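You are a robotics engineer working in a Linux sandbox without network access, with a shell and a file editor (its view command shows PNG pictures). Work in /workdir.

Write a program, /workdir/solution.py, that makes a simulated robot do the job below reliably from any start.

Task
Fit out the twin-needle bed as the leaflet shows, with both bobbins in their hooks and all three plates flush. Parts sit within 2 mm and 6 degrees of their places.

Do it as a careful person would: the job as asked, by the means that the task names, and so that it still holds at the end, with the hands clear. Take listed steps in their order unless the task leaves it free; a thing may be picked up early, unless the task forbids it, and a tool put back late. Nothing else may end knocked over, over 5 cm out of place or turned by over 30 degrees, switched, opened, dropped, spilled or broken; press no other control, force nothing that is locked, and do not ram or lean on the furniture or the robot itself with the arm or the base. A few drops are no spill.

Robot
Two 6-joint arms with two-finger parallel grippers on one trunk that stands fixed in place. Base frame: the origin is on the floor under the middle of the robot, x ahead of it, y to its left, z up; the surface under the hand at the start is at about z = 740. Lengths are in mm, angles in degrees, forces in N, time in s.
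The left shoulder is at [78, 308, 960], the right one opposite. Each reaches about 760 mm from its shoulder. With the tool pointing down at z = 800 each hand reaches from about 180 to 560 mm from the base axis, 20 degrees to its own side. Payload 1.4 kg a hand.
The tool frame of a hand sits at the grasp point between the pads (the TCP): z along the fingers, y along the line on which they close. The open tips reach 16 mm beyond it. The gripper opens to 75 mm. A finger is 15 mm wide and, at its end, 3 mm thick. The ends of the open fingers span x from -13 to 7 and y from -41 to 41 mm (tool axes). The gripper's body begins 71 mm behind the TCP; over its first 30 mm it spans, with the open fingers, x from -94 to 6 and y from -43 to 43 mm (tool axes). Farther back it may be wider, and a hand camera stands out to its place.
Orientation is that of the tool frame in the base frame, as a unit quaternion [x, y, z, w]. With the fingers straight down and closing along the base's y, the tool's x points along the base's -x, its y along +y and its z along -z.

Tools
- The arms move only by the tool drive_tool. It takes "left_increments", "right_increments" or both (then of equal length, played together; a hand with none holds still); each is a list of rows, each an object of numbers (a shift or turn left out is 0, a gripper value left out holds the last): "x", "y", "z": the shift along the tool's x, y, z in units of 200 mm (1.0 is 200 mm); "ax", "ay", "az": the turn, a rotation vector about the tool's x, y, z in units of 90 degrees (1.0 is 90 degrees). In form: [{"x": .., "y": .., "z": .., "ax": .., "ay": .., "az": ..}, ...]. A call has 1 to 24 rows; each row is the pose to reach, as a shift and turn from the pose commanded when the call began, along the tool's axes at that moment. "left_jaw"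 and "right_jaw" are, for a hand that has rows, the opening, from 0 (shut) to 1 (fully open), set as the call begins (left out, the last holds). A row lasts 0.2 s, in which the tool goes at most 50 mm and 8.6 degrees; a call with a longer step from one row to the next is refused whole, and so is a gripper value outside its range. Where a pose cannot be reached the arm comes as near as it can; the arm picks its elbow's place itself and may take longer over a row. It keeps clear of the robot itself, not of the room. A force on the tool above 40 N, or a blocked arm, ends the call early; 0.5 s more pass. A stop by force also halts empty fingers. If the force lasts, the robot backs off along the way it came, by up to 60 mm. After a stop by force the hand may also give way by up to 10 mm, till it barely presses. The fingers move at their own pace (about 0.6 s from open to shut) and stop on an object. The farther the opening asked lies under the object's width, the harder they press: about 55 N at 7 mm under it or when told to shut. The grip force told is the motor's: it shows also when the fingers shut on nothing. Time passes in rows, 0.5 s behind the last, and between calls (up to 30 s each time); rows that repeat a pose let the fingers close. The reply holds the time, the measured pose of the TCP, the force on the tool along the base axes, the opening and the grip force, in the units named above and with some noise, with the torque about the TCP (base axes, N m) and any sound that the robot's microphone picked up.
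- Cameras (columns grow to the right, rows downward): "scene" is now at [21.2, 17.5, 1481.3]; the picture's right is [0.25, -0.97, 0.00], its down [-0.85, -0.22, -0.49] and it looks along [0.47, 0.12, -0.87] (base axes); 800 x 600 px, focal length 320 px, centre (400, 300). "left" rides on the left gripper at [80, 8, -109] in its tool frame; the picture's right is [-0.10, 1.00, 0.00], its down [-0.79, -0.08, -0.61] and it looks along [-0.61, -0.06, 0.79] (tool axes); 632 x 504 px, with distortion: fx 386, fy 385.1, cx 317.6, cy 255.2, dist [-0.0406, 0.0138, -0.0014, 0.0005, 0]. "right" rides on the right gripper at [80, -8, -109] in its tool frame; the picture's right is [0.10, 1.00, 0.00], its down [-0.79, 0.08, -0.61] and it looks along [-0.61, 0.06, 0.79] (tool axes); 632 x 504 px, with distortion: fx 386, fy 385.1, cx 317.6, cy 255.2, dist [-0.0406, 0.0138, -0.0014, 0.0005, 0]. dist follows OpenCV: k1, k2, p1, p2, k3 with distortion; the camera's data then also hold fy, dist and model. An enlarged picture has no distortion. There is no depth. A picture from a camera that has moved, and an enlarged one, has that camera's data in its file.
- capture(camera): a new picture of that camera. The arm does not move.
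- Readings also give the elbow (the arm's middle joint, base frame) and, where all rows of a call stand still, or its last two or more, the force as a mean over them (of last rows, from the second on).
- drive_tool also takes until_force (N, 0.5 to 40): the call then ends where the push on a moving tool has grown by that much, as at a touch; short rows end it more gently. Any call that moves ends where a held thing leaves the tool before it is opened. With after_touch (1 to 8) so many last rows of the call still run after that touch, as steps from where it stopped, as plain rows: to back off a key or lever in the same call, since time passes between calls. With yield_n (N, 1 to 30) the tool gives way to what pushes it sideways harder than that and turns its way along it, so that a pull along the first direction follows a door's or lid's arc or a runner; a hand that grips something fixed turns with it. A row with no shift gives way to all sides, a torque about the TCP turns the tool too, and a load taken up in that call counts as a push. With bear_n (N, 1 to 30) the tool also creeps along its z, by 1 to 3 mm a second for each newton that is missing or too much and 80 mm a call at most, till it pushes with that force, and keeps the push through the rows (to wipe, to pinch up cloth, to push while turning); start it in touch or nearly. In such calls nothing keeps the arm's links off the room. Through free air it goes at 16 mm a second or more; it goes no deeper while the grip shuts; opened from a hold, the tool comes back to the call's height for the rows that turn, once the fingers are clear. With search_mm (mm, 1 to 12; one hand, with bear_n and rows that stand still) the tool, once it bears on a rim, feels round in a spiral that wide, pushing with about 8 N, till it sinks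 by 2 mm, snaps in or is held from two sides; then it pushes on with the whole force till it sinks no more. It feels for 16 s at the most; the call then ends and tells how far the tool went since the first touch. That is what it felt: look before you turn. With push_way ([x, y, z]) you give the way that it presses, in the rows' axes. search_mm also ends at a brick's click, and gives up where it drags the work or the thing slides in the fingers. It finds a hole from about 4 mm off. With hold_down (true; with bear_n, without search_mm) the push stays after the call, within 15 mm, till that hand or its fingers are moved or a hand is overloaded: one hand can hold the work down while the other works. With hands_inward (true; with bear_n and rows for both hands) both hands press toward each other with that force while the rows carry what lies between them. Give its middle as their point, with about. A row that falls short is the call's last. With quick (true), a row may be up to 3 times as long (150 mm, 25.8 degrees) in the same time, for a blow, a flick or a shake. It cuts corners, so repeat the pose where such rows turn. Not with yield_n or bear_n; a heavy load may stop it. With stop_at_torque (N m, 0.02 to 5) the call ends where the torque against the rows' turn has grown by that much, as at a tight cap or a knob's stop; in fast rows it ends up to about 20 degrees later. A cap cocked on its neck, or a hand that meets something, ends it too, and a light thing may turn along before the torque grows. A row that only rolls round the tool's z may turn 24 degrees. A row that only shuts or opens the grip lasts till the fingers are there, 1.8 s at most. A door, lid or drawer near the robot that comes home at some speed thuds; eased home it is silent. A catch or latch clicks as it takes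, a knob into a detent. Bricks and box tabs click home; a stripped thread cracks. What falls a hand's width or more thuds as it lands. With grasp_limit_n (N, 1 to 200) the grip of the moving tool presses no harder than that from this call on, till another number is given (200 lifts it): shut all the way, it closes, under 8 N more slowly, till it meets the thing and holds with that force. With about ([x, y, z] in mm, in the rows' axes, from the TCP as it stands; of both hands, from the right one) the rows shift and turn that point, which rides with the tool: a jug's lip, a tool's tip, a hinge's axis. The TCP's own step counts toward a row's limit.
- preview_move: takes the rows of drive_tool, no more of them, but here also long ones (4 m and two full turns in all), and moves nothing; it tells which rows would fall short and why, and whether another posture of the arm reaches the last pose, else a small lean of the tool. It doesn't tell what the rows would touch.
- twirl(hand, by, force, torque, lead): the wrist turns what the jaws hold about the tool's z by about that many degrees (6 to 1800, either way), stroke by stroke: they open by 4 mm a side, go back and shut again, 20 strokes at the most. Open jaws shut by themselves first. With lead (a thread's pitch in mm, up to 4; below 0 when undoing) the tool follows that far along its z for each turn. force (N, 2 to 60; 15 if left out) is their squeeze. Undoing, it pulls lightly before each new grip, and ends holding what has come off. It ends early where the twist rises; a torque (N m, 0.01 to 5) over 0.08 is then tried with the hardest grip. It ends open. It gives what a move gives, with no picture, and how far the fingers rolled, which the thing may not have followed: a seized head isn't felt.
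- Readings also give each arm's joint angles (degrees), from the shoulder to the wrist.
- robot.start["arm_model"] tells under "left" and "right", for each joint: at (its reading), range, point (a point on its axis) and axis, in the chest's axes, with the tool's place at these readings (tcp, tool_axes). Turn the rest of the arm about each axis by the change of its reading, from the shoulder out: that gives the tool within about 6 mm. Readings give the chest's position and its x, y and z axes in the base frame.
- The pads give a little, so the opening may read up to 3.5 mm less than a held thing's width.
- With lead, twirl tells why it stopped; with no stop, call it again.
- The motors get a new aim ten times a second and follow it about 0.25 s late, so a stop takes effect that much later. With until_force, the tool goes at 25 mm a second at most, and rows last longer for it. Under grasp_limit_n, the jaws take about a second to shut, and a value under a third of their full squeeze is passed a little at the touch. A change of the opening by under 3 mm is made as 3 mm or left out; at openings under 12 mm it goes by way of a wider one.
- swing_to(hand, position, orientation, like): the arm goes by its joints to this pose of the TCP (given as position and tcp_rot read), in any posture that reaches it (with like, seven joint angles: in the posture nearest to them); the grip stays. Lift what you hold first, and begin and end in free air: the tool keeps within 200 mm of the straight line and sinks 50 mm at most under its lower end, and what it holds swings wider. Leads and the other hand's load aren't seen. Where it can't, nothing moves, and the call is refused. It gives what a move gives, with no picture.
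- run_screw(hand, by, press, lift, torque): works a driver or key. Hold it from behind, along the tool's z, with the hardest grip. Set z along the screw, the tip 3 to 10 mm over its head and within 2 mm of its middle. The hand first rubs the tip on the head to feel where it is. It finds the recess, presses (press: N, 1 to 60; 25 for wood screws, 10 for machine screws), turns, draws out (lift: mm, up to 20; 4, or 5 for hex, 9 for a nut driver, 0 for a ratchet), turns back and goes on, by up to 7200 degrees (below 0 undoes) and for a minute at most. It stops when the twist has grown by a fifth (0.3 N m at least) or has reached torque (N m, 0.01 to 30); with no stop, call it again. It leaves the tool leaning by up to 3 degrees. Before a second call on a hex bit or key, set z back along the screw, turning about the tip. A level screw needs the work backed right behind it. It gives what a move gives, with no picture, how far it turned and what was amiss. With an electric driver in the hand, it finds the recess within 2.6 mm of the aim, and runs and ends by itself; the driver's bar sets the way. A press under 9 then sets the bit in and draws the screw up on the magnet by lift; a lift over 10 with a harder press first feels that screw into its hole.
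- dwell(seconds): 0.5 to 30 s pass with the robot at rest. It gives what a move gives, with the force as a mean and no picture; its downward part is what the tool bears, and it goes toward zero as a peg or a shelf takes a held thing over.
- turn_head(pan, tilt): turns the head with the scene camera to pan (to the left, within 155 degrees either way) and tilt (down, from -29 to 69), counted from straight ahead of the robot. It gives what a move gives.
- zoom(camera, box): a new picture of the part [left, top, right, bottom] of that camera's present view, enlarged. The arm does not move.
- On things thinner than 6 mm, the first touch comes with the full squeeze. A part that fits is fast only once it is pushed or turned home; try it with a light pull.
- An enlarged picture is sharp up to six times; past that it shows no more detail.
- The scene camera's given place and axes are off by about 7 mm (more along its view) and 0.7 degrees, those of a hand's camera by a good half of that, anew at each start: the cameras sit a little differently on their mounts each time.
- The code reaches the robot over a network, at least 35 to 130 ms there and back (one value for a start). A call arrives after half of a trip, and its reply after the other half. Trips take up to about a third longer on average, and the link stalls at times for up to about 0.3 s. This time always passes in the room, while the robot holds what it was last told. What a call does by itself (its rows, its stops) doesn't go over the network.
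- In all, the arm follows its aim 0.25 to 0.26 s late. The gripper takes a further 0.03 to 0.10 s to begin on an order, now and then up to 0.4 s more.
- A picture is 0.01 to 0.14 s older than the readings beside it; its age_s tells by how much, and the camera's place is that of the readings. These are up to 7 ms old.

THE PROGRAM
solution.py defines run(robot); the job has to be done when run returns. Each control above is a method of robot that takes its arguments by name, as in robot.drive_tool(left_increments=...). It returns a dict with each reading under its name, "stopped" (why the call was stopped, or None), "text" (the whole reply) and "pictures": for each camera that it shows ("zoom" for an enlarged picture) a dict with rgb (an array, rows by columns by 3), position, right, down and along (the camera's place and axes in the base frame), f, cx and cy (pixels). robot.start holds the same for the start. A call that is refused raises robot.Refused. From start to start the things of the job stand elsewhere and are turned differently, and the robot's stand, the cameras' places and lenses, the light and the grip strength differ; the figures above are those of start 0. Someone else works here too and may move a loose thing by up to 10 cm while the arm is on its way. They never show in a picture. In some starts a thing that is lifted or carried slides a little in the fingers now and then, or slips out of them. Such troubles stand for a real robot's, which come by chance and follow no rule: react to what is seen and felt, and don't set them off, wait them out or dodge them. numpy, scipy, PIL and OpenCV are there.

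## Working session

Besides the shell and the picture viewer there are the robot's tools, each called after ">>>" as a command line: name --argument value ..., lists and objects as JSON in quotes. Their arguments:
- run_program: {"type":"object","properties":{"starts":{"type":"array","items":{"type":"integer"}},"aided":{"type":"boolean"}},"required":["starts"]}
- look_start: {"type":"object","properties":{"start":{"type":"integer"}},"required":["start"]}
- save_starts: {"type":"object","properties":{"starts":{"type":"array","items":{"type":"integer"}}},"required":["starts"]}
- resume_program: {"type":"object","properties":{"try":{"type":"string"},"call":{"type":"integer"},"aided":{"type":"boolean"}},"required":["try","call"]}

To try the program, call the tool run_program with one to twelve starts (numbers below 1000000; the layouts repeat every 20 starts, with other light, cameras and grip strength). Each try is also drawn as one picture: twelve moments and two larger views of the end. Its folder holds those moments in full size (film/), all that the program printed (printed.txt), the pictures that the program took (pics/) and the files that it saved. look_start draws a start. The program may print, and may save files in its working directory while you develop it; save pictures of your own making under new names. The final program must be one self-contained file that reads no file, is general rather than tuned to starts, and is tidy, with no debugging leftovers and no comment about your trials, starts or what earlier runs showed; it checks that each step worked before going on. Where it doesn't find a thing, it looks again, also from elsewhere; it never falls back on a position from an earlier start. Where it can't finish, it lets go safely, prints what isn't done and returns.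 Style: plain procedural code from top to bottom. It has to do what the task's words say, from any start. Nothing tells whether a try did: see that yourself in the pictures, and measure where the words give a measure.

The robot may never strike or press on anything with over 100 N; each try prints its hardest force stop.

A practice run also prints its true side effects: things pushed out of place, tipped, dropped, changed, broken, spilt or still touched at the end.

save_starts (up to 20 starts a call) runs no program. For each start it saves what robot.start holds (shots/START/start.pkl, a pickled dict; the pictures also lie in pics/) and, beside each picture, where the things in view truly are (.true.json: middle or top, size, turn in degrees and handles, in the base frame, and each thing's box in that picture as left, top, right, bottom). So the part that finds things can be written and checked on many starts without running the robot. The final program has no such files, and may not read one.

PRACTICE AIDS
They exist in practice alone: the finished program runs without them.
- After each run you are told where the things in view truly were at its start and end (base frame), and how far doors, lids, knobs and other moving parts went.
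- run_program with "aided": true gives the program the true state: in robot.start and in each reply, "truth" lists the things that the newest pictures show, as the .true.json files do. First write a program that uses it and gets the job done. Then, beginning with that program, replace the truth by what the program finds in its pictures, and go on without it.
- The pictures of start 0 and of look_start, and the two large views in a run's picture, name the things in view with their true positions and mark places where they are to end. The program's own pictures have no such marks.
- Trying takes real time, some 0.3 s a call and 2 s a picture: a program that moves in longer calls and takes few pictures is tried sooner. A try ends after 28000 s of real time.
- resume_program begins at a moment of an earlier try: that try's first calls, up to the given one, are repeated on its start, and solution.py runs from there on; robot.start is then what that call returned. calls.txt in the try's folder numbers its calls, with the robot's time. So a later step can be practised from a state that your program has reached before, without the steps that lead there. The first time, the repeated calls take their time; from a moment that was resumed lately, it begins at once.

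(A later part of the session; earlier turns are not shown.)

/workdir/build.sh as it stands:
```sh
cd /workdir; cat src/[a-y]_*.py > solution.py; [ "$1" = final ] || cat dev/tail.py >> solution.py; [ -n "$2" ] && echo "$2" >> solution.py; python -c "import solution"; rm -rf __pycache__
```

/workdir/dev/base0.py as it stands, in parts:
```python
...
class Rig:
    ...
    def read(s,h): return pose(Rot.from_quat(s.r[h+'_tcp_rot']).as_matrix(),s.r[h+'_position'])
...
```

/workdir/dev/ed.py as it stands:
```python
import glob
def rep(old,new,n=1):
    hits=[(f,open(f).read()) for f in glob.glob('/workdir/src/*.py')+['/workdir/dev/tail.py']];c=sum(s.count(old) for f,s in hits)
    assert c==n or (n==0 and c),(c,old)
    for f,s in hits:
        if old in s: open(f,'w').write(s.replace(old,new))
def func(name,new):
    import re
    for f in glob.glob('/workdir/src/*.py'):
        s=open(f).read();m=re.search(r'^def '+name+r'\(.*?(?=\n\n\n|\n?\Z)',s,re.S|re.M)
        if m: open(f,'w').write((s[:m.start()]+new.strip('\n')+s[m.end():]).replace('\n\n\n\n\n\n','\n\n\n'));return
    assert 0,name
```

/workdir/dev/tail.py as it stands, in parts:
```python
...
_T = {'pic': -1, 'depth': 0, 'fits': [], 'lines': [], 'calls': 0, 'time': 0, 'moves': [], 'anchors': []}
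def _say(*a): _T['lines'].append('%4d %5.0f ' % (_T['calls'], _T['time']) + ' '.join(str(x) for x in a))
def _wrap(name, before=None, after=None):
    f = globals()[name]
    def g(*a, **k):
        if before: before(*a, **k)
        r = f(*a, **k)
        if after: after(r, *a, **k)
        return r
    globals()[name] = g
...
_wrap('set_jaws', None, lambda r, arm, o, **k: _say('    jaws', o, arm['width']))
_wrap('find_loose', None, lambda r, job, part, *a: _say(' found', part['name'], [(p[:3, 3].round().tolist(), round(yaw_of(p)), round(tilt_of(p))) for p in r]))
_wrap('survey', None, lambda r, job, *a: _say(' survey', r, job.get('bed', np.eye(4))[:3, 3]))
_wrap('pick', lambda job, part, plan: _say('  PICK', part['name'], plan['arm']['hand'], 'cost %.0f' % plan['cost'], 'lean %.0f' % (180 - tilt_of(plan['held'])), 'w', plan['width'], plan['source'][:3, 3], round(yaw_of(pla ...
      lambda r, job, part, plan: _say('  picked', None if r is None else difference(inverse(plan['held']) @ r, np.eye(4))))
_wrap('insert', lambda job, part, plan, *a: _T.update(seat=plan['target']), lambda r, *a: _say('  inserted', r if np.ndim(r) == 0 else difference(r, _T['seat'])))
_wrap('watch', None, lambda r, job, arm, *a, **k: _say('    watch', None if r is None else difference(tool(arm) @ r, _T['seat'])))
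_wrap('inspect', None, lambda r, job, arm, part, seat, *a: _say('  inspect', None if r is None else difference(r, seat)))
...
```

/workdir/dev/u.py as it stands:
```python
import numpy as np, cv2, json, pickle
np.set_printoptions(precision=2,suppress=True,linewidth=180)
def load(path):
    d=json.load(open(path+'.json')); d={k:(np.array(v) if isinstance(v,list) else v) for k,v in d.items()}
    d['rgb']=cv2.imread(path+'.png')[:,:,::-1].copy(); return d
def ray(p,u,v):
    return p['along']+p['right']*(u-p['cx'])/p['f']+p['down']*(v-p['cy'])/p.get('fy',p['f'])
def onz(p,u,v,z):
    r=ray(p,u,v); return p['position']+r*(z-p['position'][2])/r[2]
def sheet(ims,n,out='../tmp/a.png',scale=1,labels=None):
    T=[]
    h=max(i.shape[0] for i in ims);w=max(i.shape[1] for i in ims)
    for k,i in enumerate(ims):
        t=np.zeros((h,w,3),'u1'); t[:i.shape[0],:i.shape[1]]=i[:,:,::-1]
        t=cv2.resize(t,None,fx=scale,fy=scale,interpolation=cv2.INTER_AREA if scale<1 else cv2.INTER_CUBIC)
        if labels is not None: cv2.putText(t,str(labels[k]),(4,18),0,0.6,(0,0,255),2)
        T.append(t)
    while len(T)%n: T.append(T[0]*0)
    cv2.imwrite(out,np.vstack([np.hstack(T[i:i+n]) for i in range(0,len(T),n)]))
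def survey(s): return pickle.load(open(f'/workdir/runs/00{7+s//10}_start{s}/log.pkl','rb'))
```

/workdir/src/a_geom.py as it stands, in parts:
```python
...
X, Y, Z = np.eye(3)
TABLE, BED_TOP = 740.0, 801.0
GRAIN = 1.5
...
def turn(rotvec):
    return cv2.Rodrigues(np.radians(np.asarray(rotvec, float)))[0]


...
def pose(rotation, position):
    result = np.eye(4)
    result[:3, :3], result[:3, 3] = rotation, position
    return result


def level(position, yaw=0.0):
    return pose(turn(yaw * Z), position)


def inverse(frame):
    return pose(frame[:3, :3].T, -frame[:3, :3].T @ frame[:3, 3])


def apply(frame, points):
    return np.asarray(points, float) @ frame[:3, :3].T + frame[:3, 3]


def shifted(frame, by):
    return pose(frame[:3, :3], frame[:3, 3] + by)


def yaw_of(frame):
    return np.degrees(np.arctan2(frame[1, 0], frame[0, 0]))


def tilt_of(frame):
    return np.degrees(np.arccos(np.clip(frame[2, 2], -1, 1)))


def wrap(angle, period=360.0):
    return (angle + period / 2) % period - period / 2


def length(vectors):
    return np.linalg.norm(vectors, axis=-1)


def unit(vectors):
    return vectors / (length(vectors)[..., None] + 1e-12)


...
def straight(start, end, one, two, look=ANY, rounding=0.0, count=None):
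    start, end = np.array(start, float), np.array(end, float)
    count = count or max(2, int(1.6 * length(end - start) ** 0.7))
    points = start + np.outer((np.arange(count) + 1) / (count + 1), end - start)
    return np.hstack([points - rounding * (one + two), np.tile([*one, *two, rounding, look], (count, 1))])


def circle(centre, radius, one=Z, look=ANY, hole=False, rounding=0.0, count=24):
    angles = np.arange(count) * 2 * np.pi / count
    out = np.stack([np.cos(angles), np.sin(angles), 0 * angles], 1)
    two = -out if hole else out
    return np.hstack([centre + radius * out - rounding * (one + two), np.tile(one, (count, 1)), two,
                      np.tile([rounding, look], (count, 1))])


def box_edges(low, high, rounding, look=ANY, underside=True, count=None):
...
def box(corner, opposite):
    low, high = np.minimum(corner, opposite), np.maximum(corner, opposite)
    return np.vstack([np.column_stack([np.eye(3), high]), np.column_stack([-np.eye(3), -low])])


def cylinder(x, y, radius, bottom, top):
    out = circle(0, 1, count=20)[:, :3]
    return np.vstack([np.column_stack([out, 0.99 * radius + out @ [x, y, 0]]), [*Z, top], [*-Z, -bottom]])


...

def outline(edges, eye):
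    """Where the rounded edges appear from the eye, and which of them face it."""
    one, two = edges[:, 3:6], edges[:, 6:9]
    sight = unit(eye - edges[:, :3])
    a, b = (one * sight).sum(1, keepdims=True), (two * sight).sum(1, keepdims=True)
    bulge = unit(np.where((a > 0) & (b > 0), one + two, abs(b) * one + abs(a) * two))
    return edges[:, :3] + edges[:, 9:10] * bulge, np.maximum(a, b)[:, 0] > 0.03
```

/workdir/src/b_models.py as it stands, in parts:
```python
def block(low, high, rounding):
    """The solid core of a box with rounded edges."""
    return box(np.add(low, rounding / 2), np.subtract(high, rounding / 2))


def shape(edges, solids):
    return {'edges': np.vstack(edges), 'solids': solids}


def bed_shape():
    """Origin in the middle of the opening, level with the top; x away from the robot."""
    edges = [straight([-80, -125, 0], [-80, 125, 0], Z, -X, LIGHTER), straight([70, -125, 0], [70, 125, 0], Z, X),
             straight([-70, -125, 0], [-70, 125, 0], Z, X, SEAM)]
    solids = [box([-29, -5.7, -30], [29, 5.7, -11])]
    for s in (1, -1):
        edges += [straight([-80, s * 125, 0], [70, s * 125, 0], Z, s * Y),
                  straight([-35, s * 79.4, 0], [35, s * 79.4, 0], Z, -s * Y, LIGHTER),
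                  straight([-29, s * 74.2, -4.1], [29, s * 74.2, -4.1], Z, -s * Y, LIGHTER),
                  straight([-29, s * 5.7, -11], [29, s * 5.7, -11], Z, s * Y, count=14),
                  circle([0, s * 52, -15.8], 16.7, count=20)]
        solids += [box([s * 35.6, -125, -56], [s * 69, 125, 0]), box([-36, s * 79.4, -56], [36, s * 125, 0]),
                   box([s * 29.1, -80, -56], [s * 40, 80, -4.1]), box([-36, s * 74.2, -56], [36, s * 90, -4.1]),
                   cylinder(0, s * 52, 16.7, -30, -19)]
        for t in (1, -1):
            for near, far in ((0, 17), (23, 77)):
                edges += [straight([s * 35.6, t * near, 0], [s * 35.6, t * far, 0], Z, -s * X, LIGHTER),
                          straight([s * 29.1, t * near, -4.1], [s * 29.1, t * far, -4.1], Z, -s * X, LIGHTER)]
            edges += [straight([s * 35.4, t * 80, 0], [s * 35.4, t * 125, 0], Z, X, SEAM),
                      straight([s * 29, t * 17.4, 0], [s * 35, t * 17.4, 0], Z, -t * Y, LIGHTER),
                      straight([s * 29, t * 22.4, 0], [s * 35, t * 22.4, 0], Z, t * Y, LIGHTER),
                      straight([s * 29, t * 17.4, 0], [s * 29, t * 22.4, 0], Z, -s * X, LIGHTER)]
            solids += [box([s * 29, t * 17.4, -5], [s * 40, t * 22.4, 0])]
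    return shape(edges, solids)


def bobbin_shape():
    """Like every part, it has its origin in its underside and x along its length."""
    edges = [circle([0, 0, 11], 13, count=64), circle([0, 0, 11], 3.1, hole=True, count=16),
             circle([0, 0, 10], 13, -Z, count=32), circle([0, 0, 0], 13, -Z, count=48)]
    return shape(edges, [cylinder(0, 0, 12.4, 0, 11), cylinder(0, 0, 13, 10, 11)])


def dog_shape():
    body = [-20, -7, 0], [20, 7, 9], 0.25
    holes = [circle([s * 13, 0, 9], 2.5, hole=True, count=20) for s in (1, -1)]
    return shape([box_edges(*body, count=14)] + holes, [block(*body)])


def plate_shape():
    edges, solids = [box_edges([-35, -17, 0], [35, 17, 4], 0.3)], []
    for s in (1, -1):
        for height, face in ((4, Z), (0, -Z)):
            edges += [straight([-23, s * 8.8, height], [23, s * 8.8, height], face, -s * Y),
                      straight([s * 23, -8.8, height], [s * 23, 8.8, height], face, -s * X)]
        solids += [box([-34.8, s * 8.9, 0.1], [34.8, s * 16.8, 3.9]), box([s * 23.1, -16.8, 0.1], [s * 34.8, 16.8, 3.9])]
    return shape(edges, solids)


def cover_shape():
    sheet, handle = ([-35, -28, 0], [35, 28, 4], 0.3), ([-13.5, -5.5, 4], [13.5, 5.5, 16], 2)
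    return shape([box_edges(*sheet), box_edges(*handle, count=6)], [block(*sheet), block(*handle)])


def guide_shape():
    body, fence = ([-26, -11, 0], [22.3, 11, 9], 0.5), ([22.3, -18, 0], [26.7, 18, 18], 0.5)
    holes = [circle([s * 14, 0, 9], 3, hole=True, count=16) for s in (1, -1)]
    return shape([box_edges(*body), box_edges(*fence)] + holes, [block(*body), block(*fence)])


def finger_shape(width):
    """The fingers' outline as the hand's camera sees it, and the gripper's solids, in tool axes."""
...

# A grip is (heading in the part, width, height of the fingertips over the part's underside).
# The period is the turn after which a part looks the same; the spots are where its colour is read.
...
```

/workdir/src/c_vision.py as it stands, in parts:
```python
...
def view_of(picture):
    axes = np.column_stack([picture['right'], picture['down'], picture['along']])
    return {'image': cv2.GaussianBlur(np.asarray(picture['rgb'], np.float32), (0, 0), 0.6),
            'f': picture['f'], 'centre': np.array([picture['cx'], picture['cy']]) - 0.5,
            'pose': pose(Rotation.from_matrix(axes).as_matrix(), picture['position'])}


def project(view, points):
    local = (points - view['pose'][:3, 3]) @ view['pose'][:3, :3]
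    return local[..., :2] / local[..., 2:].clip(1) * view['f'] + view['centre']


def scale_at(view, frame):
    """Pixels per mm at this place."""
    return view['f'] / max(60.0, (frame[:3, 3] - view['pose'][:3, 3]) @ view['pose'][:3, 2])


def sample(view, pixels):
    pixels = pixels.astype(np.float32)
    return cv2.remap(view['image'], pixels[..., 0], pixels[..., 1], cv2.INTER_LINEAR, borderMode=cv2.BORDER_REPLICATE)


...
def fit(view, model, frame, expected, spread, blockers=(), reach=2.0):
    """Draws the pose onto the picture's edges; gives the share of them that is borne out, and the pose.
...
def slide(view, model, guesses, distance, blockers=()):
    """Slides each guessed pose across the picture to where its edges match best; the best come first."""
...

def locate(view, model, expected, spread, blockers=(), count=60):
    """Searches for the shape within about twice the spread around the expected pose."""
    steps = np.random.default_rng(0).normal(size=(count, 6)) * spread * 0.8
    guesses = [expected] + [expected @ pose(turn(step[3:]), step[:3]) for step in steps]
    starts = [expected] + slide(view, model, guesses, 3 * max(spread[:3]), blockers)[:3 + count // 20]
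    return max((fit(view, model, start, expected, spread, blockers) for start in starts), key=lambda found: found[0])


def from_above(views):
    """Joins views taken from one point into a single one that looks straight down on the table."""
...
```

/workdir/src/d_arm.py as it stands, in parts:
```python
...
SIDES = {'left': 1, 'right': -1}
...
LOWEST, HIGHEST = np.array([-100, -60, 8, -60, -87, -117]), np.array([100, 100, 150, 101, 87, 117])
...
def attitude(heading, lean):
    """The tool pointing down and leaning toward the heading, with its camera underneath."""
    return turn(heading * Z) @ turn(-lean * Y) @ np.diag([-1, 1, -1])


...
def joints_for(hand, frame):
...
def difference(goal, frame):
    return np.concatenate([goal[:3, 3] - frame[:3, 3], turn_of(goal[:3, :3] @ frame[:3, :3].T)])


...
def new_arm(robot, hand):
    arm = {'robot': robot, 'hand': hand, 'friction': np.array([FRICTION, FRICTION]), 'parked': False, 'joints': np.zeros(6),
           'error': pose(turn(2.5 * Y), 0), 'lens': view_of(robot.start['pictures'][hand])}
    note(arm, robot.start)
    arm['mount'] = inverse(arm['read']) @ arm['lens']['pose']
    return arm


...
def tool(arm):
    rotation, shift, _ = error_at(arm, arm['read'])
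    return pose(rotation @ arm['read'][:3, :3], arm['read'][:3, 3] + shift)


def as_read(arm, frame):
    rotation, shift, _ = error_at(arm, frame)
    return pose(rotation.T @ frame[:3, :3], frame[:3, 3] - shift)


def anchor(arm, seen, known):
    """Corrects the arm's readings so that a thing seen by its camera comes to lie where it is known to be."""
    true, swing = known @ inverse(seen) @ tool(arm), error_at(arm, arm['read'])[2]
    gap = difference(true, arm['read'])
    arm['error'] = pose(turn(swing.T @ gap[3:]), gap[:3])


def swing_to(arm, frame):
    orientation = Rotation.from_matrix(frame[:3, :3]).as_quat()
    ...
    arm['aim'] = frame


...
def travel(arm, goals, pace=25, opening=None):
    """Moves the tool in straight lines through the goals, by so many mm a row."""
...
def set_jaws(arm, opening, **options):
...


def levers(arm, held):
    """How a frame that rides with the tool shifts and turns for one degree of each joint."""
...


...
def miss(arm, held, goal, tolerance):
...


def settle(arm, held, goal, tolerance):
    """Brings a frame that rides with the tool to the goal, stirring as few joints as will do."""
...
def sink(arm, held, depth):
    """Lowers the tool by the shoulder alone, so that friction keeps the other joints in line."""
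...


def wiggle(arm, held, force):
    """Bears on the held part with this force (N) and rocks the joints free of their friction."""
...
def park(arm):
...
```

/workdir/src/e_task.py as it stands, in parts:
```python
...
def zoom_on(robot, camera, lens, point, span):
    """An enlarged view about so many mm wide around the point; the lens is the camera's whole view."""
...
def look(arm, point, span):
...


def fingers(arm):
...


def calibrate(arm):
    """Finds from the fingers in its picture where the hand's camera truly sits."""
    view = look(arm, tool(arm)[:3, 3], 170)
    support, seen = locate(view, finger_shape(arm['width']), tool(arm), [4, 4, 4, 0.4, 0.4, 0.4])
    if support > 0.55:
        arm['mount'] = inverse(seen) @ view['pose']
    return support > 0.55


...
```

```bash
cd /workdir/dev && cp -r ../src ../tmp/src_v1 && python - <<'E'
from ed import *
import re
rep("TABLE, BED_TOP = 740.0, 801.0","TABLE, BED_TOP = 740.0, 800.0")
rep('''def outline(edges, eye):''','''def clearance(points, solids):
    """How far each point lies outside the nearest solid."""
    return np.min([(points @ planes[:, :3].T - planes[:, 3]).max(1) for planes in solids], 0)


def outline(edges, eye):''')
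rep("solids = [box([-29, -5.7, -30], [29, 5.7, -11])]","solids = [box([-29, -5.7, -30], [29, 5.7, -11])]")
rep("box([s * 35.6, -125, -56], [s * 69, 125, 0])","box([s * 35.6, -125, -56], [s * 80, 125, 0])")
func('bobbin_shape','''def bobbin_shape():
    """Like every part, it has its origin in its underside and x along its length."""
    edges = []
    for height, face in ((11, Z), (0, -Z)):
        edges += [circle(height * Z, 12.87, face, count=56), circle(height * Z - face, 12.87, -face, count=24),
                  circle(height * Z, 3.1, face, hole=True, count=16)]
    return shape(edges, [cylinder(0, 0, 12.3, 0, 11), cylinder(0, 0, 12.87, 10, 11), cylinder(0, 0, 12.87, 0, 1)])''')
func('dog_shape','''def dog_shape():
    body = [-20, -7, 0], [20, 7, 9], 0.1
    holes = [circle([s * 13, 0, height], 2.55, face, hole=True, count=20) for s in (1, -1) for height, face in ((9, Z), (0, -Z))]
    return shape([box_edges(*body, count=14)] + holes, [block(*body)])''')
func('plate_shape','''def plate_shape():
    edges, solids = [box_edges([-34.5, -16.85, 0], [34.5, 16.85, 4], 0.2)], []
    for s in (1, -1):
        for height, face in ((4, Z), (0, -Z)):
            edges += [straight([-23.4, s * 8.8, height], [23.4, s * 8.8, height], face, -s * Y),
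                      straight([s * 23.4, -8.8, height], [s * 23.4, 8.8, height], face, -s * X)]
        solids += [box([-34.4, s * 8.9, 0.1], [34.4, s * 16.7, 3.9]), box([s * 23.5, -16.7, 0.1], [s * 34.4, 16.7, 3.9])]
    return shape(edges, solids)''')
rep("([-13.5, -5.5, 4], [13.5, 5.5, 16], 2)","([-13, -6, 4], [13, 6, 16], 1)")
rep("""    holes = [circle([s * 14, 0, 9], 3, hole=True, count=16) for s in (1, -1)]""","""    holes = [circle([s * 14, 0, height], 3.1, face, hole=True, count=16) for s in (1, -1) for height, face in ((9, Z), (0, -Z))]""")
s=open('../src/b_models.py').read()
s=s[:s.index('# A grip is')]+'''# A grip is the width and the pose of the fingertips' middle in the part, closing along y.  The
# period is the turn after which a part looks the same, the depth how far it enters its seat, the
# slack how far it may be turned as it enters, and the release how far the jaws may open there.
BED = bed_shape()
BOBBIN = dict(bobbin_shape(), name='bobbin', period=15, radius=13, depth=8.5, slack=[2, 2, 10], release=5,
              grips=[(26, level(7 * Z))], spare_grips=[])
DOG = dict(dog_shape(), name='feed dog', period=180, radius=21, depth=7.2, slack=[1.5, 1.5, 0.7], release=18,
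           grips=[(14, level(4.7 * Z))], spare_grips=[(40, level(4.7 * Z, 90)), (10, pose(turn(90 * X), 5 * Z))])
PLATE = dict(plate_shape(), name='throat plate', period=180, radius=39, depth=4, slack=[0.7, 0.6, 0.3], release=14,
             grips=[(34, level(3.5 * Z))], spare_grips=[])
COVER = dict(cover_shape(), name='hook cover', period=180, radius=45, depth=4, slack=[0.6, 0.6, 0.3], release=20,
             grips=[(12, level(9 * Z))], spare_grips=[(26, level(9 * Z, 90))])
GUIDE = dict(guide_shape(), name='edge guide', period=360, radius=32, depth=7, slack=[1.5, 1.5, 0.8], release=16,
             grips=[(width, level(5 * Z, yaw)) for width, yaw in ((22, 0), (22, 180), (53, 90), (53, -90))], spare_grips=[])

STEPS = [(BOBBIN, level([0, 52, -19.5])), (BOBBIN, level([0, -52, -19.5])), (DOG, level([0, 0, -11])),
         (PLATE, level([0, 0, -4])), (COVER, level([0, -50.9, -4])), (COVER, level([0, 50.9, -4])),
         (GUIDE, level([-59, -50, 0], 90))]
'''
open('../src/b_models.py','w').write(s)

s=open('../src/e_task.py').read()
head=s[:s.index('def calibrate')]
open('../src/e_task.py','w').write(head+'''def close_up(arm, part, place, extra=0):
    return look(arm, apply(place, 5 * Z), 36 + 1.5 * part['radius'] + extra)


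def bed_and_parts(job):
    return [(BED['solids'], job['bed'], 0)] + [(part['solids'], job['bed'] @ seat, 0) for part, seat in job['fitted']]


def over_bed(job, place, margin=0):
    return (abs((inverse(job['bed']) @ place)[:2, 3]) < np.add([80, 125], margin)).all()


def survey(job):
    """Takes a view of the whole table with the head camera, levelled by the bed."""
    robot = job['robot']
    for arm in job['arms']:
        park(arm)
    lens = view_of(robot.capture(camera='scene')['pictures']['scene'])
    view = from_above([zoom_on(robot, 'scene', lens, [x, y, TABLE], 480) for x in (340, 600) for y in (-270, 70, 410)])
    guesses = [level([x, y, BED_TOP], yaw) for x in (450, 620) for y in (-70, 100, 270) for yaw in np.arange(-9, 10, 1.5)]
    support, bed = best(fit(view, BED, guess, guess, [20, 20, 20, 2, 2, 3], reach=4)
                        for guess in slide(view, BED, guesses, 90)[:5])
    if support < 0.3:
        return False
    sight = bed[:3, 3] - view['pose'][:3, 3]
    job.setdefault('bed', level(bed[:3, 3] + sight * (BED_TOP - bed[2, 3]) / sight[2], yaw_of(bed)))
    job.setdefault('levelling', job['bed'] @ inverse(bed))
    job['view'] = dict(view, pose=job['levelling'] @ view['pose'])
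    return True


def colour_fits(view, part, frame):
    spots = np.outer(np.linspace(-6, 6, 5), X)
    if part is BOBBIN:
        toward = unit(apply(inverse(frame), view['pose'][:3, 3]) * [1, 1, 0])
        spots = 12 * toward + 5 * Z + np.outer(np.linspace(-4, 4, 5), np.cross(Z, toward))
    elif part is PLATE:
        spots = np.array([[x, y, 4] for x in (-29, 29) for y in (-10, 0, 10)])
    else:
        spots += (16 if part is COVER else 9) * Z
    red, green, blue = np.median(sample(view, project(view, apply(frame, spots))[None])[0], 0)
    if part is BOBBIN:
        return red > 2.2 * blue
    if part is PLATE:
        return red > 1.25 * blue or green > 235
    if part is GUIDE:
        return blue > 1.45 * red
    return green < 170 and 0.8 * red < blue < 1.45 * red


def find_upright(job, part):
    """The poses of the parts of this kind that stand upright around the bed."""
    view = job['view']
    spots = [apply(job['bed'], [x, y, TABLE + 12 - BED_TOP]) for x in (-280, -130, 20) for y in range(-400, 360, 150)]
    starts, places = [], []
    for guess in slide(view, part, [level(spot, yaw) for spot in spots for yaw in range(0, part['period'], 6)], 80)[:400]:
        if len(starts) < 12 and sum(length(guess[:3, 3] - other[:3, 3]) < 15 for other in starts) < 3:
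            on_bed = over_bed(job, level(on_plane(view, project(view, guess[:3, 3]), BED_TOP)))
            starts += [guess] if colour_fits(view, part, guess) and not on_bed else []
    for support, frame in sorted((fit(view, part, start, start, [20, 20, 6, 2, 2, 10]) for start in starts),
                                 key=lambda found: -found[0]):
        if support > 0.48 and all(length(frame[:3, 3] - other[:3, 3]) > 24 for other in places):
            places.append(level(frame[:3, 3], yaw_of(frame)))
    return places


def find_moved(job, part, before):
    """The pose of a part that lies, any way up, where the table has changed since the view before."""
    view, random = job['view'], np.random.default_rng(0)
    change = np.log((view['image'] + 25) / (before['image'] + 25))
    changed = length(cv2.GaussianBlur(change - np.median(change, (0, 1)), (0, 0), 1.5)) > 0.25
    changed = cv2.dilate(cv2.erode(changed.astype(np.uint8), np.ones((6, 6))), np.ones((15, 15)))
    _, _, sizes, middles = cv2.connectedComponentsWithStats(changed)
    found = [(0.36, None)]
    for pixel in middles[np.argsort(-sizes[:, cv2.CC_STAT_AREA])[1:7]]:
        high = level(on_plane(view, pixel, BED_TOP - 4))
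        spot = high[:3, 3] if over_bed(job, high) else on_plane(view, pixel, TABLE + 12)
        if -430 < spot[1] - job['bed'][1, 3] < 330:
            guesses = [level(spot, random.uniform(0, 360)) @ pose(turn(random.normal(size=3) * tilt) @ turn(roll * X), 0)
                       @ level(-5 * Z) for roll in (0, 0, 90, -90, 180) for tilt in (0, 10, 20, 30) for _ in range(120)]
            starts = slide(dict(view, image=view['image'] - before['image']), part, guesses, part['radius'])[:30]
            found += [fit(view, part, start, start, [6, 6, 6, 8, 8, 8]) for start in starts]
    return [place for place in best(found)[1:] if place is not None]


def see_bed(job, arm, point, blockers=(), search=False):
    """Fits the bed in a hand's view around the point and corrects the arm by it; tells whether it was seen."""
    bed, view = job['bed'], look(arm, point, 300 if search else 180)
    blockers = [*blockers, fingers(arm), *bed_and_parts(job)[1:]]
    support, seen = (0, bed) if search else fit(view, BED, bed, bed, [3, 3, 3, 1, 1, 1], blockers)
    if support < 0.55:
        support, seen = locate(view, BED, bed, [7, 7, 7, 2, 2, 2] if search else [3, 3, 3, 0.7, 0.7, 0.7], blockers, 200)
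        support, seen = locate(view, BED, seen, [3, 3, 2, 0.7, 0.7, 0.7], blockers)
    if support > 0.4:
        anchor(arm, seen, bed)
    return support > 0.4


def see_held(arm, part, held):
    """The held part's pose in the tool from a close view, or None if it is not seen there."""
    expected = tool(arm) @ held
    view = close_up(arm, part, expected)
    support, seen = locate(view, part, expected, [1.5, 1.5, 1.5, 2, 2, 2], [fingers(arm)])
    if support < 0.42:
        support, seen = best([(support, seen), locate(view, part, expected, [4, 4, 4, 6, 6, 6], [fingers(arm)], 400)])
    return inverse(tool(arm)) @ seen if support > 0.3 else None


def calibrate(job, arm):
    """Finds from the fingers where the hand's camera truly sits, and from the bed how the arm errs."""
    side = SIDES[arm['hand']]
    for x, y, lean in ((-70, 40, 22), (-100, 90, 26), (-60, 0, 30)):
        move_over(job, arm, job['bed'] @ pose(attitude(-20 * side, lean), [x, y * side, 70]), 75)
        support, seen = locate(look(arm, tool(arm)[:3, 3], 170), finger_shape(arm['width']), tool(arm), [4, 4, 4, 0.4, 0.4, 0.4])
        if support > 0.55:
            arm['mount'] = inverse(seen) @ tool(arm) @ arm['mount']
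            if see_bed(job, arm, job['bed'][:3, 3], search=True):
                return True
    return False


# ---------------------------------------------------------------- planning

def grasp_in(grip, lean):
    """The part's pose in the tool that holds it by this grip, leaning so far."""
    return inverse(grip @ pose(attitude(0, lean), -attitude(0, lean) @ [2.5, 0, 15.5]))


def hand_points(opening):
    """Points on the outside of the fingers and the gripper's body, in tool axes."""
    half = [[x, opening / 2 + y, z] for back, y, z in ((-5, 3, 16), (-14, 5, 4), (-23, 7, -8), (-41, 17, -34))
            for x in (7, (7 + back) / 2, back)] + [[8, 70, -56], [-94, 70, -71]]
    return np.vstack([half, np.multiply(half, [1, -1, 1])])


def strain(job, arm, frame, opening):
    """How awkward this tool pose is for the arm; infinite where it cannot be had."""
    lean, roll = np.degrees(np.arcsin(-frame[2, :2].clip(-1, 1)))
    if frame[2, 2] > -0.5 or lean < -34:
        return np.inf
    for height in (40, 0):
        joints = joints_for(arm['hand'], as_read(arm, shifted(frame, height * Z)))
        if (joints < LOWEST + 8).any() or (joints > HIGHEST - 8).any():
            return np.inf
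    points = apply(inverse(job['bed']) @ frame, np.vstack([arm['mount'][:3, 3], hand_points(opening)]))
    room = clearance(points, BED['solids'])
    if room[0] < 26 or points[0, 2] < TABLE + 40 - BED_TOP or points[1:, 2].min() < frame[2, 3] - BED_TOP - 36:
        return np.inf
    return (max(0, 58 - joints[2]) ** 2 / 16 + 0.2 * abs(joints[4]) + 0.03 * abs(joints[5]) + abs(roll)
            + abs(lean - 14) / 2 + max(0, lean - 30) ** 2 / 8 + 6 * (1 - room[1:]).clip(0).sum())


def easiest(job, arm, part, place, held, width):
    """The least strain over the ways round in which the part looks the same, and that pose of it."""
    ways = [place @ level(0, yaw) for yaw in range(0, 360, part['period'])]
    if part is BOBBIN or part is PLATE:
        ways += [way @ pose(turn(180 * X), part['edges'][:, 2].max() * Z) for way in ways]
    return min(((strain(job, arm, way @ inverse(held), width + 7), way) for way in ways), key=lambda way: way[0])


def plan_carry(job, part, source, seat):
    """The easiest way for one hand to bring the part from the source into its seat."""
    plans = []
    for arm in job['arms']:
        for width, grip in part['grips']:
            for lean in range(14, 47, 4):
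                held = grasp_in(grip, lean)
                (first, start), (second, end) = (easiest(job, arm, part, place, held, width) for place in (source, seat))
                plans.append(dict(cost=first + second, arm=arm, width=width, held=held, source=start, target=end, direct=True))
    return min(plans, key=lambda plan: plan['cost'])


def free_spot(job):
    """A bare place on the table before the bed that both hands reach."""
    view = job['view']
    spots = np.array([[x, y, TABLE] for x in range(310, int(job['bed'][0, 3]) - 140, 10) for y in range(-120, 200, 10)])
    smooth = cv2.GaussianBlur(view['image'], (0, 0), 2) + 1
    tint = smooth / smooth.sum(2, keepdims=True)
    columns, rows = project(view, spots).astype(int).T
    bare = length(tint - np.median(tint[rows, columns], 0)) < 0.03
    room = cv2.distanceTransform(bare.astype(np.uint8), cv2.DIST_L2, 5)[rows, columns] / scale_at(view, level(spots[0]))
    return spots[np.argmax(room.clip(0, 70) - 0.1 * length(spots[:, :2] - [370, 20]))]


def plan_set_down(job, part, source, seat):
    """The best way to set the part down on the table, for the other hand or to bring it upright."""
    onward = [plan_carry(job, part, level(job['spot'], yaw), seat)['cost'] for yaw in range(0, part['period'], 15)]
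    plan = {'cost': np.inf}
    for arm in job['arms']:
        ends = [pose(attitude(heading, lean), job['spot'] + 18 * Z)
                for heading in range(-135, 136, 15) for lean in (-30, -10, 14, 22, 30, 38)]
        ends = [(effort, end) for end in ends for effort in [strain(job, arm, end, 50)] if effort < np.inf]
        for width, grip in part['grips'] + part['spare_grips']:
            for lean in range(-178, 180, 8):
                held = grasp_in(grip, lean)
                first, start = easiest(job, arm, part, source, held, width)
                for effort, end in ends if first < np.inf else []:
                    lying = end @ held
                    quarters, rest = round(tilt_of(lying) / 90), abs(wrap(tilt_of(lying), 90))
                    if rest > 27 or (quarters == 1 and abs(lying[2, 1]) < 0.8):
                        continue
                    later = 400 * quarters + 60 * lying[0, 2] if quarters else onward[round(yaw_of(lying) / 15) % len(onward)]
                    cost = first + effort / 2 + rest + later + 15
                    if cost < plan['cost']:
                        plan = dict(cost=cost, arm=arm, width=width, held=held, source=start, direct=False,
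                                    target=pose(lying[:3, :3], job['spot']))
    return plan


def plan_move(job, part, places, seat):
    plan = min((plan_carry(job, part, place, seat) for place in places), key=lambda plan: plan['cost'])
    others = [plan_set_down(job, part, place, seat) for place in places if plan['cost'] > 60]
    return min([plan] + others, key=lambda plan: plan['cost'])


# ---------------------------------------------------------------- handling

def move_over(job, arm, goal, opening=None):
    """Lifts the empty hand clear of everything, crosses to the goal and comes down to it."""
    for other in job['arms']:
        if other is not arm:
            park(other)
    here = tool(arm)
    height = max(BED_TOP + 50, goal[2, 3])
    return travel(arm, [shifted(here, max(0, height - here[2, 3]) * Z), shifted(goal, (height - goal[2, 3]) * Z), goal],
                  opening=opening)


def way_out(job, part, place):
    """Waypoints from over a place to the table before the bed, low and clear of the bed's opening."""
    x, y, _ = (inverse(job['bed']) @ place)[:3, 3]
    front, low, high = -100 - part['radius'], TABLE + 40 - BED_TOP, 18
    if over_bed(job, place):
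        return [[x, y, high], [front, y, high], [front, y, low]]
    if x > front and abs(y) > 125:
        return [[x, y, low], [front, np.sign(y) * (145 + part['radius']), low]]
    return [[x, y, low]]


def carry(job, arm, part, held, target):
    """Carries the held part to just over the target."""
    here = tool(arm) @ held
    path = way_out(job, part, here) + way_out(job, part, target)[::-1]
    if over_bed(job, here) and over_bed(job, target):
        path = [path[0], path[-1]]
    frames = [pose((target if k else here)[:3, :3], point) for k, point in enumerate(apply(job['bed'], path))]
    return travel(arm, [shifted(frame, -(part['edges'][:, :3] @ frame[2, :3]).min() * Z) @ inverse(held) for frame in frames], 16)


def holding(plan):
    return abs(plan['arm']['width'] - plan['width'] + 1) < 4


def examine(job, part, plan, fallen):
    """Looks at the part from just over it; gives its pose, or None."""
    arm, place = plan['arm'], plan['source']
    hover = shifted(place @ inverse(plan['held']), 40 * Z)
    if over_bed(job, place):
        hover[2, 3] = max(hover[2, 3], BED_TOP + 45)
    move_over(job, arm, hover, 75)
    if over_bed(job, place) and not see_bed(job, arm, place[:3, 3], [(part['solids'], place, 2)], search=True):
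        return None
    view, blockers = close_up(arm, part, place, 70), [fingers(arm)] + bed_and_parts(job)
    found = [locate(view, part, place, [9, 9, 7, 2.5, 2.5, 3], blockers, 150)]
    if fallen:
        for roll in (0, 90, 180, 270):
            rolled = place @ pose(turn(roll * X), 5 * Z) @ level(-5 * Z)
            found.append(locate(view, part, rolled, [8, 8, 8, 10, 10, 10], blockers, 500))
    support, seen = best(found)
    return seen if support > 0.38 else None


def levelled(job, arm, seen):
    """A part that seems nearly level off the bed is level, and the arm is corrected by it."""
    if tilt_of(seen) > 4 or over_bed(job, seen):
        return seen
    place = level(seen[:3, 3], yaw_of(seen))
    anchor(arm, seen, place)
    return place


def let_go(arm, opening):
    set_jaws(arm, opening)
    travel(arm, [shifted(tool(arm), 22 * Z)], 3)


def pick(job, part, plan):
    """Grasps and lifts the part; gives its pose in the tool, or None."""
    arm, held, place = plan['arm'], plan['held'], plan['source']
    opening = plan['width'] + (9 if over_bed(job, place, 45) else 22)
    across = (place @ inverse(held))[:3, 1]
    up, tolerance = unit(Z - across * across[2]), np.array([1.6, 1.4, 1.1, 2.5, 2.5, 2.5])
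    for height in (17, 2, 0, 0, 0):
        if height:
            travel(arm, [shifted(place @ inverse(held), height * up)], 4 + height / 4, opening)
        if height < 3:
            settle(arm, held, place, tolerance)
        support, seen = locate(close_up(arm, part, place), part, place, [2, 2, 2, 1.5, 1.5, 1.5],
                               [fingers(arm)] + bed_and_parts(job))
        if support > 0.33:
            place = levelled(job, arm, seen)
        elif height > 3:
            return None
        if miss(arm, held, place, tolerance) < 1.2:
            break
    if miss(arm, held, place, tolerance) < 3.5:
        if part is PLATE:
            sink(arm, held, 4)
        held = inverse(tool(arm)) @ place
        set_jaws(arm, 0, grasp_limit_n=40)
        held = see_held(arm, part, held) if holding(plan) else None
        if held is not None and travel(arm, [shifted(tool(arm), 12 * Z)], 4) and holding(plan):
            return held
    let_go(arm, opening)
    return None


def put_down(job, part, plan, held):
    """Leaves the held part on the table; gives where, if it stands upright there."""
    arm, target = plan['arm'], pose(plan['target'][:3, :3], job['spot'])
    if not (carry(job, arm, part, held, target) and travel(arm, [shifted(tool(arm), -28 * Z)], 6) and holding(plan)):
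        return None
    for _ in range(5):
        height = tool(arm)[2, 3]
        sink(arm, held, 9)
        if height - tool(arm)[2, 3] < 4:
            break
    place = tool(arm) @ held
    let_go(arm, plan['width'] + 20)
    return level([*place[:2, 3], TABLE], yaw_of(place)) if tilt_of(place) < 12 else None


def watch(job, part, plan, held, search=False):
    """Sees both the held part and the bed; gives the part's pose in the tool, or None.

    A picture tells a part's distance least well, so that is kept unless the part has slid.
    """
    arm = plan['arm']
    seen = see_held(arm, part, held) if holding(plan) else None
    if seen is None:
        return None
    eye = arm['mount'][:3, 3]
    kept = pose(seen[:3, :3], eye + unit(seen[:3, 3] - eye) * length(held[:3, 3] - eye))
    held = kept if length(kept[:3, 3] - held[:3, 3]) < 0.7 and not search else seen
    here = tool(arm) @ held
    return held if see_bed(job, arm, here[:3, 3], [(part['solids'], here, 1.5)], search) else None


def standing_out(arm, part, place, seat):
    """How far the part's highest point lies over its seat, allowing for doubt about its distance."""
    sight = unit((place - tool(arm) @ arm['mount'])[:3, 3])
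    place = shifted(place, sight * np.clip((seat - place)[:2, 3] @ sight[:2] / (1 - sight[2] ** 2), -2.5, 2.5))
    gaps = apply(place, part['edges'][:, :3]) - apply(seat, part['edges'][:, :3])
    return abs(gaps[:, 2]).max() if length(gaps[:, :2].mean(0)) < 1.6 else np.inf


def line_up(job, part, plan, held, entry):
    """Steers the held part to just over the entry; gives its pose in the tool, or None."""
    arm, tolerance = plan['arm'], [0.8 if part['depth'] < 5 else 0.45, 0.4, 1.3, *part['slack']]
    arc = levers(arm, held)[:3, 1]
    goal = shifted(entry, 2.8 * arc / arc[2])
    for _ in range(6):
        settle(arm, held, goal, tolerance)
        held = watch(job, part, plan, held)
        if held is None or miss(arm, held, goal, tolerance) < 1.1:
            break
    return held


def insert(job, part, plan, held):
    """Brings the held part into its seat; tells whether it went in.

    A plate enters with one far corner first and is pushed into that corner.  A part that lands on
    its pins is known to be at their height, which tells its distance for the next attempt.
    """
    arm, seat = plan['arm'], plan['target']
    held = watch(job, part, plan, held, search=True) if carry(job, arm, part, held, seat) else None
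    if held is None:
        return False
    corner, entry = np.zeros(3), shifted(seat, part['depth'] * Z)
    if part is PLATE or part is COVER:
        corner = job['bed'][:3, :3] @ [1, -0.4 * SIDES[arm['hand']], 0]
        entry = pose(turn(np.cross(Z, 2.4 * corner)) @ seat[:3, :3], entry[:3, 3] - corner * [1.2, 0.8, 0] + 0.8 * Z)
    travel(arm, [shifted(entry @ inverse(held), 6 * Z)], 4)
    for _ in range(6):
        held = line_up(job, part, plan, held, entry)
        if held is None:
            return False
        sink(arm, held, (tool(arm) @ held)[2, 3] - seat[2, 3] + 1)
        for force in (1.6, 2.6, 3.6, 0):
            held = watch(job, part, plan, held)
            if held is None:
                return False
            if standing_out(arm, part, tool(arm) @ held, seat) < 0.5 * part['depth']:
                return True
            gap = difference(seat, tool(arm) @ held)
            if not corner.any():
                sight = (held - arm['mount'])[:3, 3]
                held = shifted(held, sight * np.clip(gap[2] + part['depth'], -1.2, 1.2) / (tool(arm)[2, :3] @ sight))
                gap = difference(seat, tool(arm) @ held)
            if not force or length(gap[:2] - 1.5 * corner[:2]) > 1 + 2.5 * length(corner):
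                break
            wiggle(arm, held, force * (corner if corner.any() else 0.6 * unit(gap[:3] * [1, 1, 0])) - (1.2 + force / 2) * Z)
        sink(arm, held, -6)
    return False


def inspect(job, arm, part, seat):
    """Where the part lies that was let go at this seat, or None if it is not seen near it."""
    if not see_bed(job, arm, seat[:3, 3], [(part['solids'], seat, 0)]):
        return None
    support, seen = locate(close_up(arm, part, seat), part, seat, [2, 2, 2, 2, 2, 2], [fingers(arm)] + bed_and_parts(job))
    return seen if support > 0.35 else None


def approach(job, part, places, seat, fallen):
    """Brings a hand over one of the parts; gives a plan that rests on its own view of it, or None."""
    plan = plan_move(job, part, places, seat)
    for _ in range(3):
        place = examine(job, part, plan, fallen) if plan['cost'] < np.inf else None
        if place is None:
            return None
        arm, plan = plan['arm'], plan_move(job, part, [levelled(job, plan['arm'], place)], seat)
        if plan['cost'] < np.inf and plan['arm'] is arm:
            if length(difference(plan['source'] @ inverse(plan['held']), tool(arm))[3:]) < 25:
                return plan
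    return None


def install(job, part, seat):
    """Fetches a part of this kind and fits it, looking for it again wherever it is lost."""
    survey(job)
    before, job['spot'] = job['view'], free_spot(job)
    places, fallen = find_upright(job, part), False
    for _ in range(9):
        if not places and survey(job):
            places, fallen = find_moved(job, part, before) or find_upright(job, part), True
        plan = approach(job, part, places, seat, fallen) if places else None
        held, place = plan and pick(job, part, plan), None
        if held is not None and plan['direct'] and insert(job, part, plan, held):
            let_go(plan['arm'], plan['width'] + part['release'])
        elif held is not None and holding(plan):
            place = put_down(job, part, plan, held)
        if held is not None and over_bed(job, tool(plan['arm'])):
            place = inspect(job, plan['arm'], part, plan['target'])
            if place is not None and standing_out(plan['arm'], part, place, plan['target']) < 1.2:
                return True
        places = [] if place is None else [place]
    return False


def run(robot):
    job = {'robot': robot, 'arms': [new_arm(robot, hand) for hand in SIDES], 'fitted': []}
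    for arm in job['arms']:
        swing_to(arm, arm['read'])
    robot.turn_head(pan=0, tilt=58)
    if survey(job) and all(calibrate(job, arm) for arm in job['arms']):
        for part, seat in STEPS:
            if not install(job, part, job['bed'] @ seat):
                break
            job['fitted'].append((part, seat))
    for arm in job['arms']:
        park(arm)
    missing = [part['name'] for part, _ in STEPS[len(job['fitted']):]]
    print('Not fitted: ' + ', '.join(missing) if missing else 'The bed is fitted out.')
''')
rep('''def scale_at(view, frame):''','''def on_plane(view, pixel, height):
    """The point at this height that is seen at the pixel."""
    sight = view['pose'][:3, :3] @ np.append((pixel - view['centre']) / view['f'], 1)
    return view['pose'][:3, 3] + sight * (height - view['pose'][2, 3]) / sight[2]


def scale_at(view, frame):''')
rep('''def locate(view''','''def best(fits):
    return max(fits, key=lambda found: found[0])


def locate(view''')
rep("return max((fit(view, model, start, expected, spread, blockers) for start in starts), key=lambda found: found[0])","return best(fit(view, model, start, expected, spread, blockers) for start in starts)")
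rep("_wrap('find_loose', None,","for _n in ('find_upright', 'find_moved'): _wrap(_n, None,")
rep("_wrap('watch', None, lambda r, job, arm, *a, **k: _say('    watch', None if r is None else difference(tool(arm) @ r, _T['seat'])))",
    "_wrap('watch', None, lambda r, job, part, plan, *a, **k: _say('    watch', None if r is None else difference(tool(plan['arm']) @ r, _T['seat'])))\n_wrap('standing_out', None, lambda r, *a: _say('    out %.2f' % r))\n_wrap('examine', None, lambda r, job, part, plan, *a: _say('  examined', plan['arm']['hand'], None if r is None else (r[:3, 3].round().tolist(), round(yaw_of(r)), round(tilt_of(r)))))")
rep("round(yaw_of(plan['target']))),\n","round(yaw_of(plan['target'])), 'tilt', round(tilt_of(plan['source'])), round(tilt_of(plan['target']))),\n")
rep("plan['source'][:3, 3], round(yaw_of(plan['source'])), plan['target'][:3, 3],","plan['source'][:3, 3].round(), round(yaw_of(plan['source'])), plan['target'][:3, 3].round(),")
E
cd .. && sh build.sh && cat dev/t11.py
```

```text
from lib import *
import u,types
d=pickle.load(open('../shots/12/start.pkl','rb'));L=u.survey(12);it=iter([L[1],L[2],L[3]]*2)
robot=types.SimpleNamespace(start=d,capture=lambda **k:{'pictures':{'scene':L[0]}},zoom=lambda **k:(print(k),{'pictures':{'zoom':next(it)}})[1])
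job={'robot':robot,'arms':[new_arm(robot,h) for h in SIDES],'fitted':[]}
for a in job['arms']: a['parked']=True;print(a['joints']-joints_for(a['hand'],a['read']),difference(tool_at(a['hand'],a['joints']),a['read']))
t=time.time();print(survey(job),job['bed'][:3,3],free_spot(job),time.time()-t)
for part,seat in STEPS:
    t=time.time();P=find_loose(job,part);t1=time.time();p=plan_carry(job,part,P[0],job['bed']@seat,job['arms']);t2=time.time();r=plan_relay(job,part,P[0],job['bed']@seat)
    print(part['name'],[x[:3,3].round() for x in P],round(p['cost'],0),round(r['cost'],0),np.diff([t,t1,t2,time.time()]))
```

```bash
cd /workdir/dev && cat > t22.py <<'E'
from lib import *
import u,types,sys
for s in map(int,sys.argv[1:]):
  d=pickle.load(open(f'../shots/{s}/start.pkl','rb'));L=u.survey(s);it=iter([L[1],L[2],L[3]]*2)
  robot=types.SimpleNamespace(start=d,capture=lambda **k:{'pictures':{'scene':L[0]}},zoom=lambda **k:{'pictures':{'zoom':next(it)}})
  job={'robot':robot,'arms':[new_arm(robot,h) for h in SIDES],'fitted':[]}
  for a in job['arms']: a['parked']=True
  survey(job);job['spot']=free_spot(job);out=[];t=time.time();used=[]
  for part,seat in STEPS:
    P=[p for p in find_upright(job,part) if all(length(p[:3,3]-q)>10 for q in used)]
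    if not P: out.append('NONE');continue
    p=plan_move(job,part,P,job['bed']@seat);used.append(p['source'][:3,3])
    out.append('%d%s%s%d/%.0f'%(len(P),p['arm']['hand'][0],'' if p['direct'] else '*',180-tilt_of(p['held']),p['cost']))
  print(s,job['spot'][:2],*out,'%.0fs'%(time.time()-t),flush=True)
E
export OMP_NUM_THREADS=1; (python t22.py 0 1 2 3 4 5 6 7 8 9 > ../tmp/o1 & python t22.py 10 11 12 13 14 15 16 17 18 19 > ../tmp/o2; wait; cat ../tmp/o1 ../tmp/o2)
```

```text
0 [370.  20.] 2l30/24 1r34/43 1l21/20 1l18/16 2l26/24 1l18/12 1l14/6 7s
1 [370.  20.] 2r*14/22 1r30/27 1r*14/33 1l26/23 2l30/33 1l18/27 1l21/16 9s
2 [370.  20.] 2l38/57 1r*14/54 1r*14/50 1l34/42 2l38/69 1l30/30 1l30/27 9s
3 [370.  20.] 2r*14/36 1r*21/56 1r*14/46 1l34/37 2l38/61 1l30/27 1r30/33 11s
4 [360.  20.] 2r*14/18 1r34/42 1r*14/26 1l18/12 2l21/22 1l14/8 1l21/15 9s
5 [370.  20.] 2l34/46 1r34/33 1l34/37 1l18/16 2l26/24 1l14/12 1r30/23 7s
6 [370.  20.] 2l30/21 1l34/27 1l26/17 1l21/18 2l26/26 1l18/12 1l21/15 7s
7 [370.  20.] 2r*14/16 1r*30/37 1r*14/23 1l18/12 2l21/18 1l14/7 1l30/30 9s
8 [370.  30.] 2l34/32 1r*14/30 1l30/41 1l21/21 2l30/28 1l18/16 1l18/9 8s
9 [370.  20.] 2l34/31 1r34/41 1l30/24 1l21/17 2l26/24 1l18/13 1l21/16 7s
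10 [370.  20.] 2r*14/37 1r34/47 1r*14/47 1l34/40 2l38/66 1l30/28 1r30/26 9s
11 [350. -90.] 2l18/10 1l30/24 1l18/10 1l18/12 2l21/17 1l18/29 1l14/4 7s
12 [370.  20.] 2r*14/50 1r34/34 1r38/70 1l38/70 2l*14/50 1l*21/60 1r21/17 10s
13 [370.  20.] 2r*14/15 1r30/29 1r*14/25 1l14/12 2l21/19 1l14/7 1l21/14 10s
14 [370.  70.] 2l34/39 1r34/45 1r*14/32 1l21/19 2l26/27 1l18/13 1l14/6 8s
15 [400.  60.] 2l26/17 1r34/40 1l21/18 1l21/17 2l26/25 1l18/12 1l14/5 7s
16 [370.  20.] 2r*14/20 1r34/46 1r*14/28 1l21/17 2l26/25 1l18/12 1l30/29 9s
17 [370.  20.] 2r*14/22 1r30/31 1r*14/33 1l26/22 2l30/32 1l18/16 1r26/22 9s
18 [370.  70.] 2l18/5 1l30/18 1l14/8 1l14/9 2l18/16 1l14/6 1l14/4 7s
19 [370.  20.] 2r38/53 1r30/26 1r34/56 1l34/42 2l*14/41 1l30/29 1r21/11 8s
```

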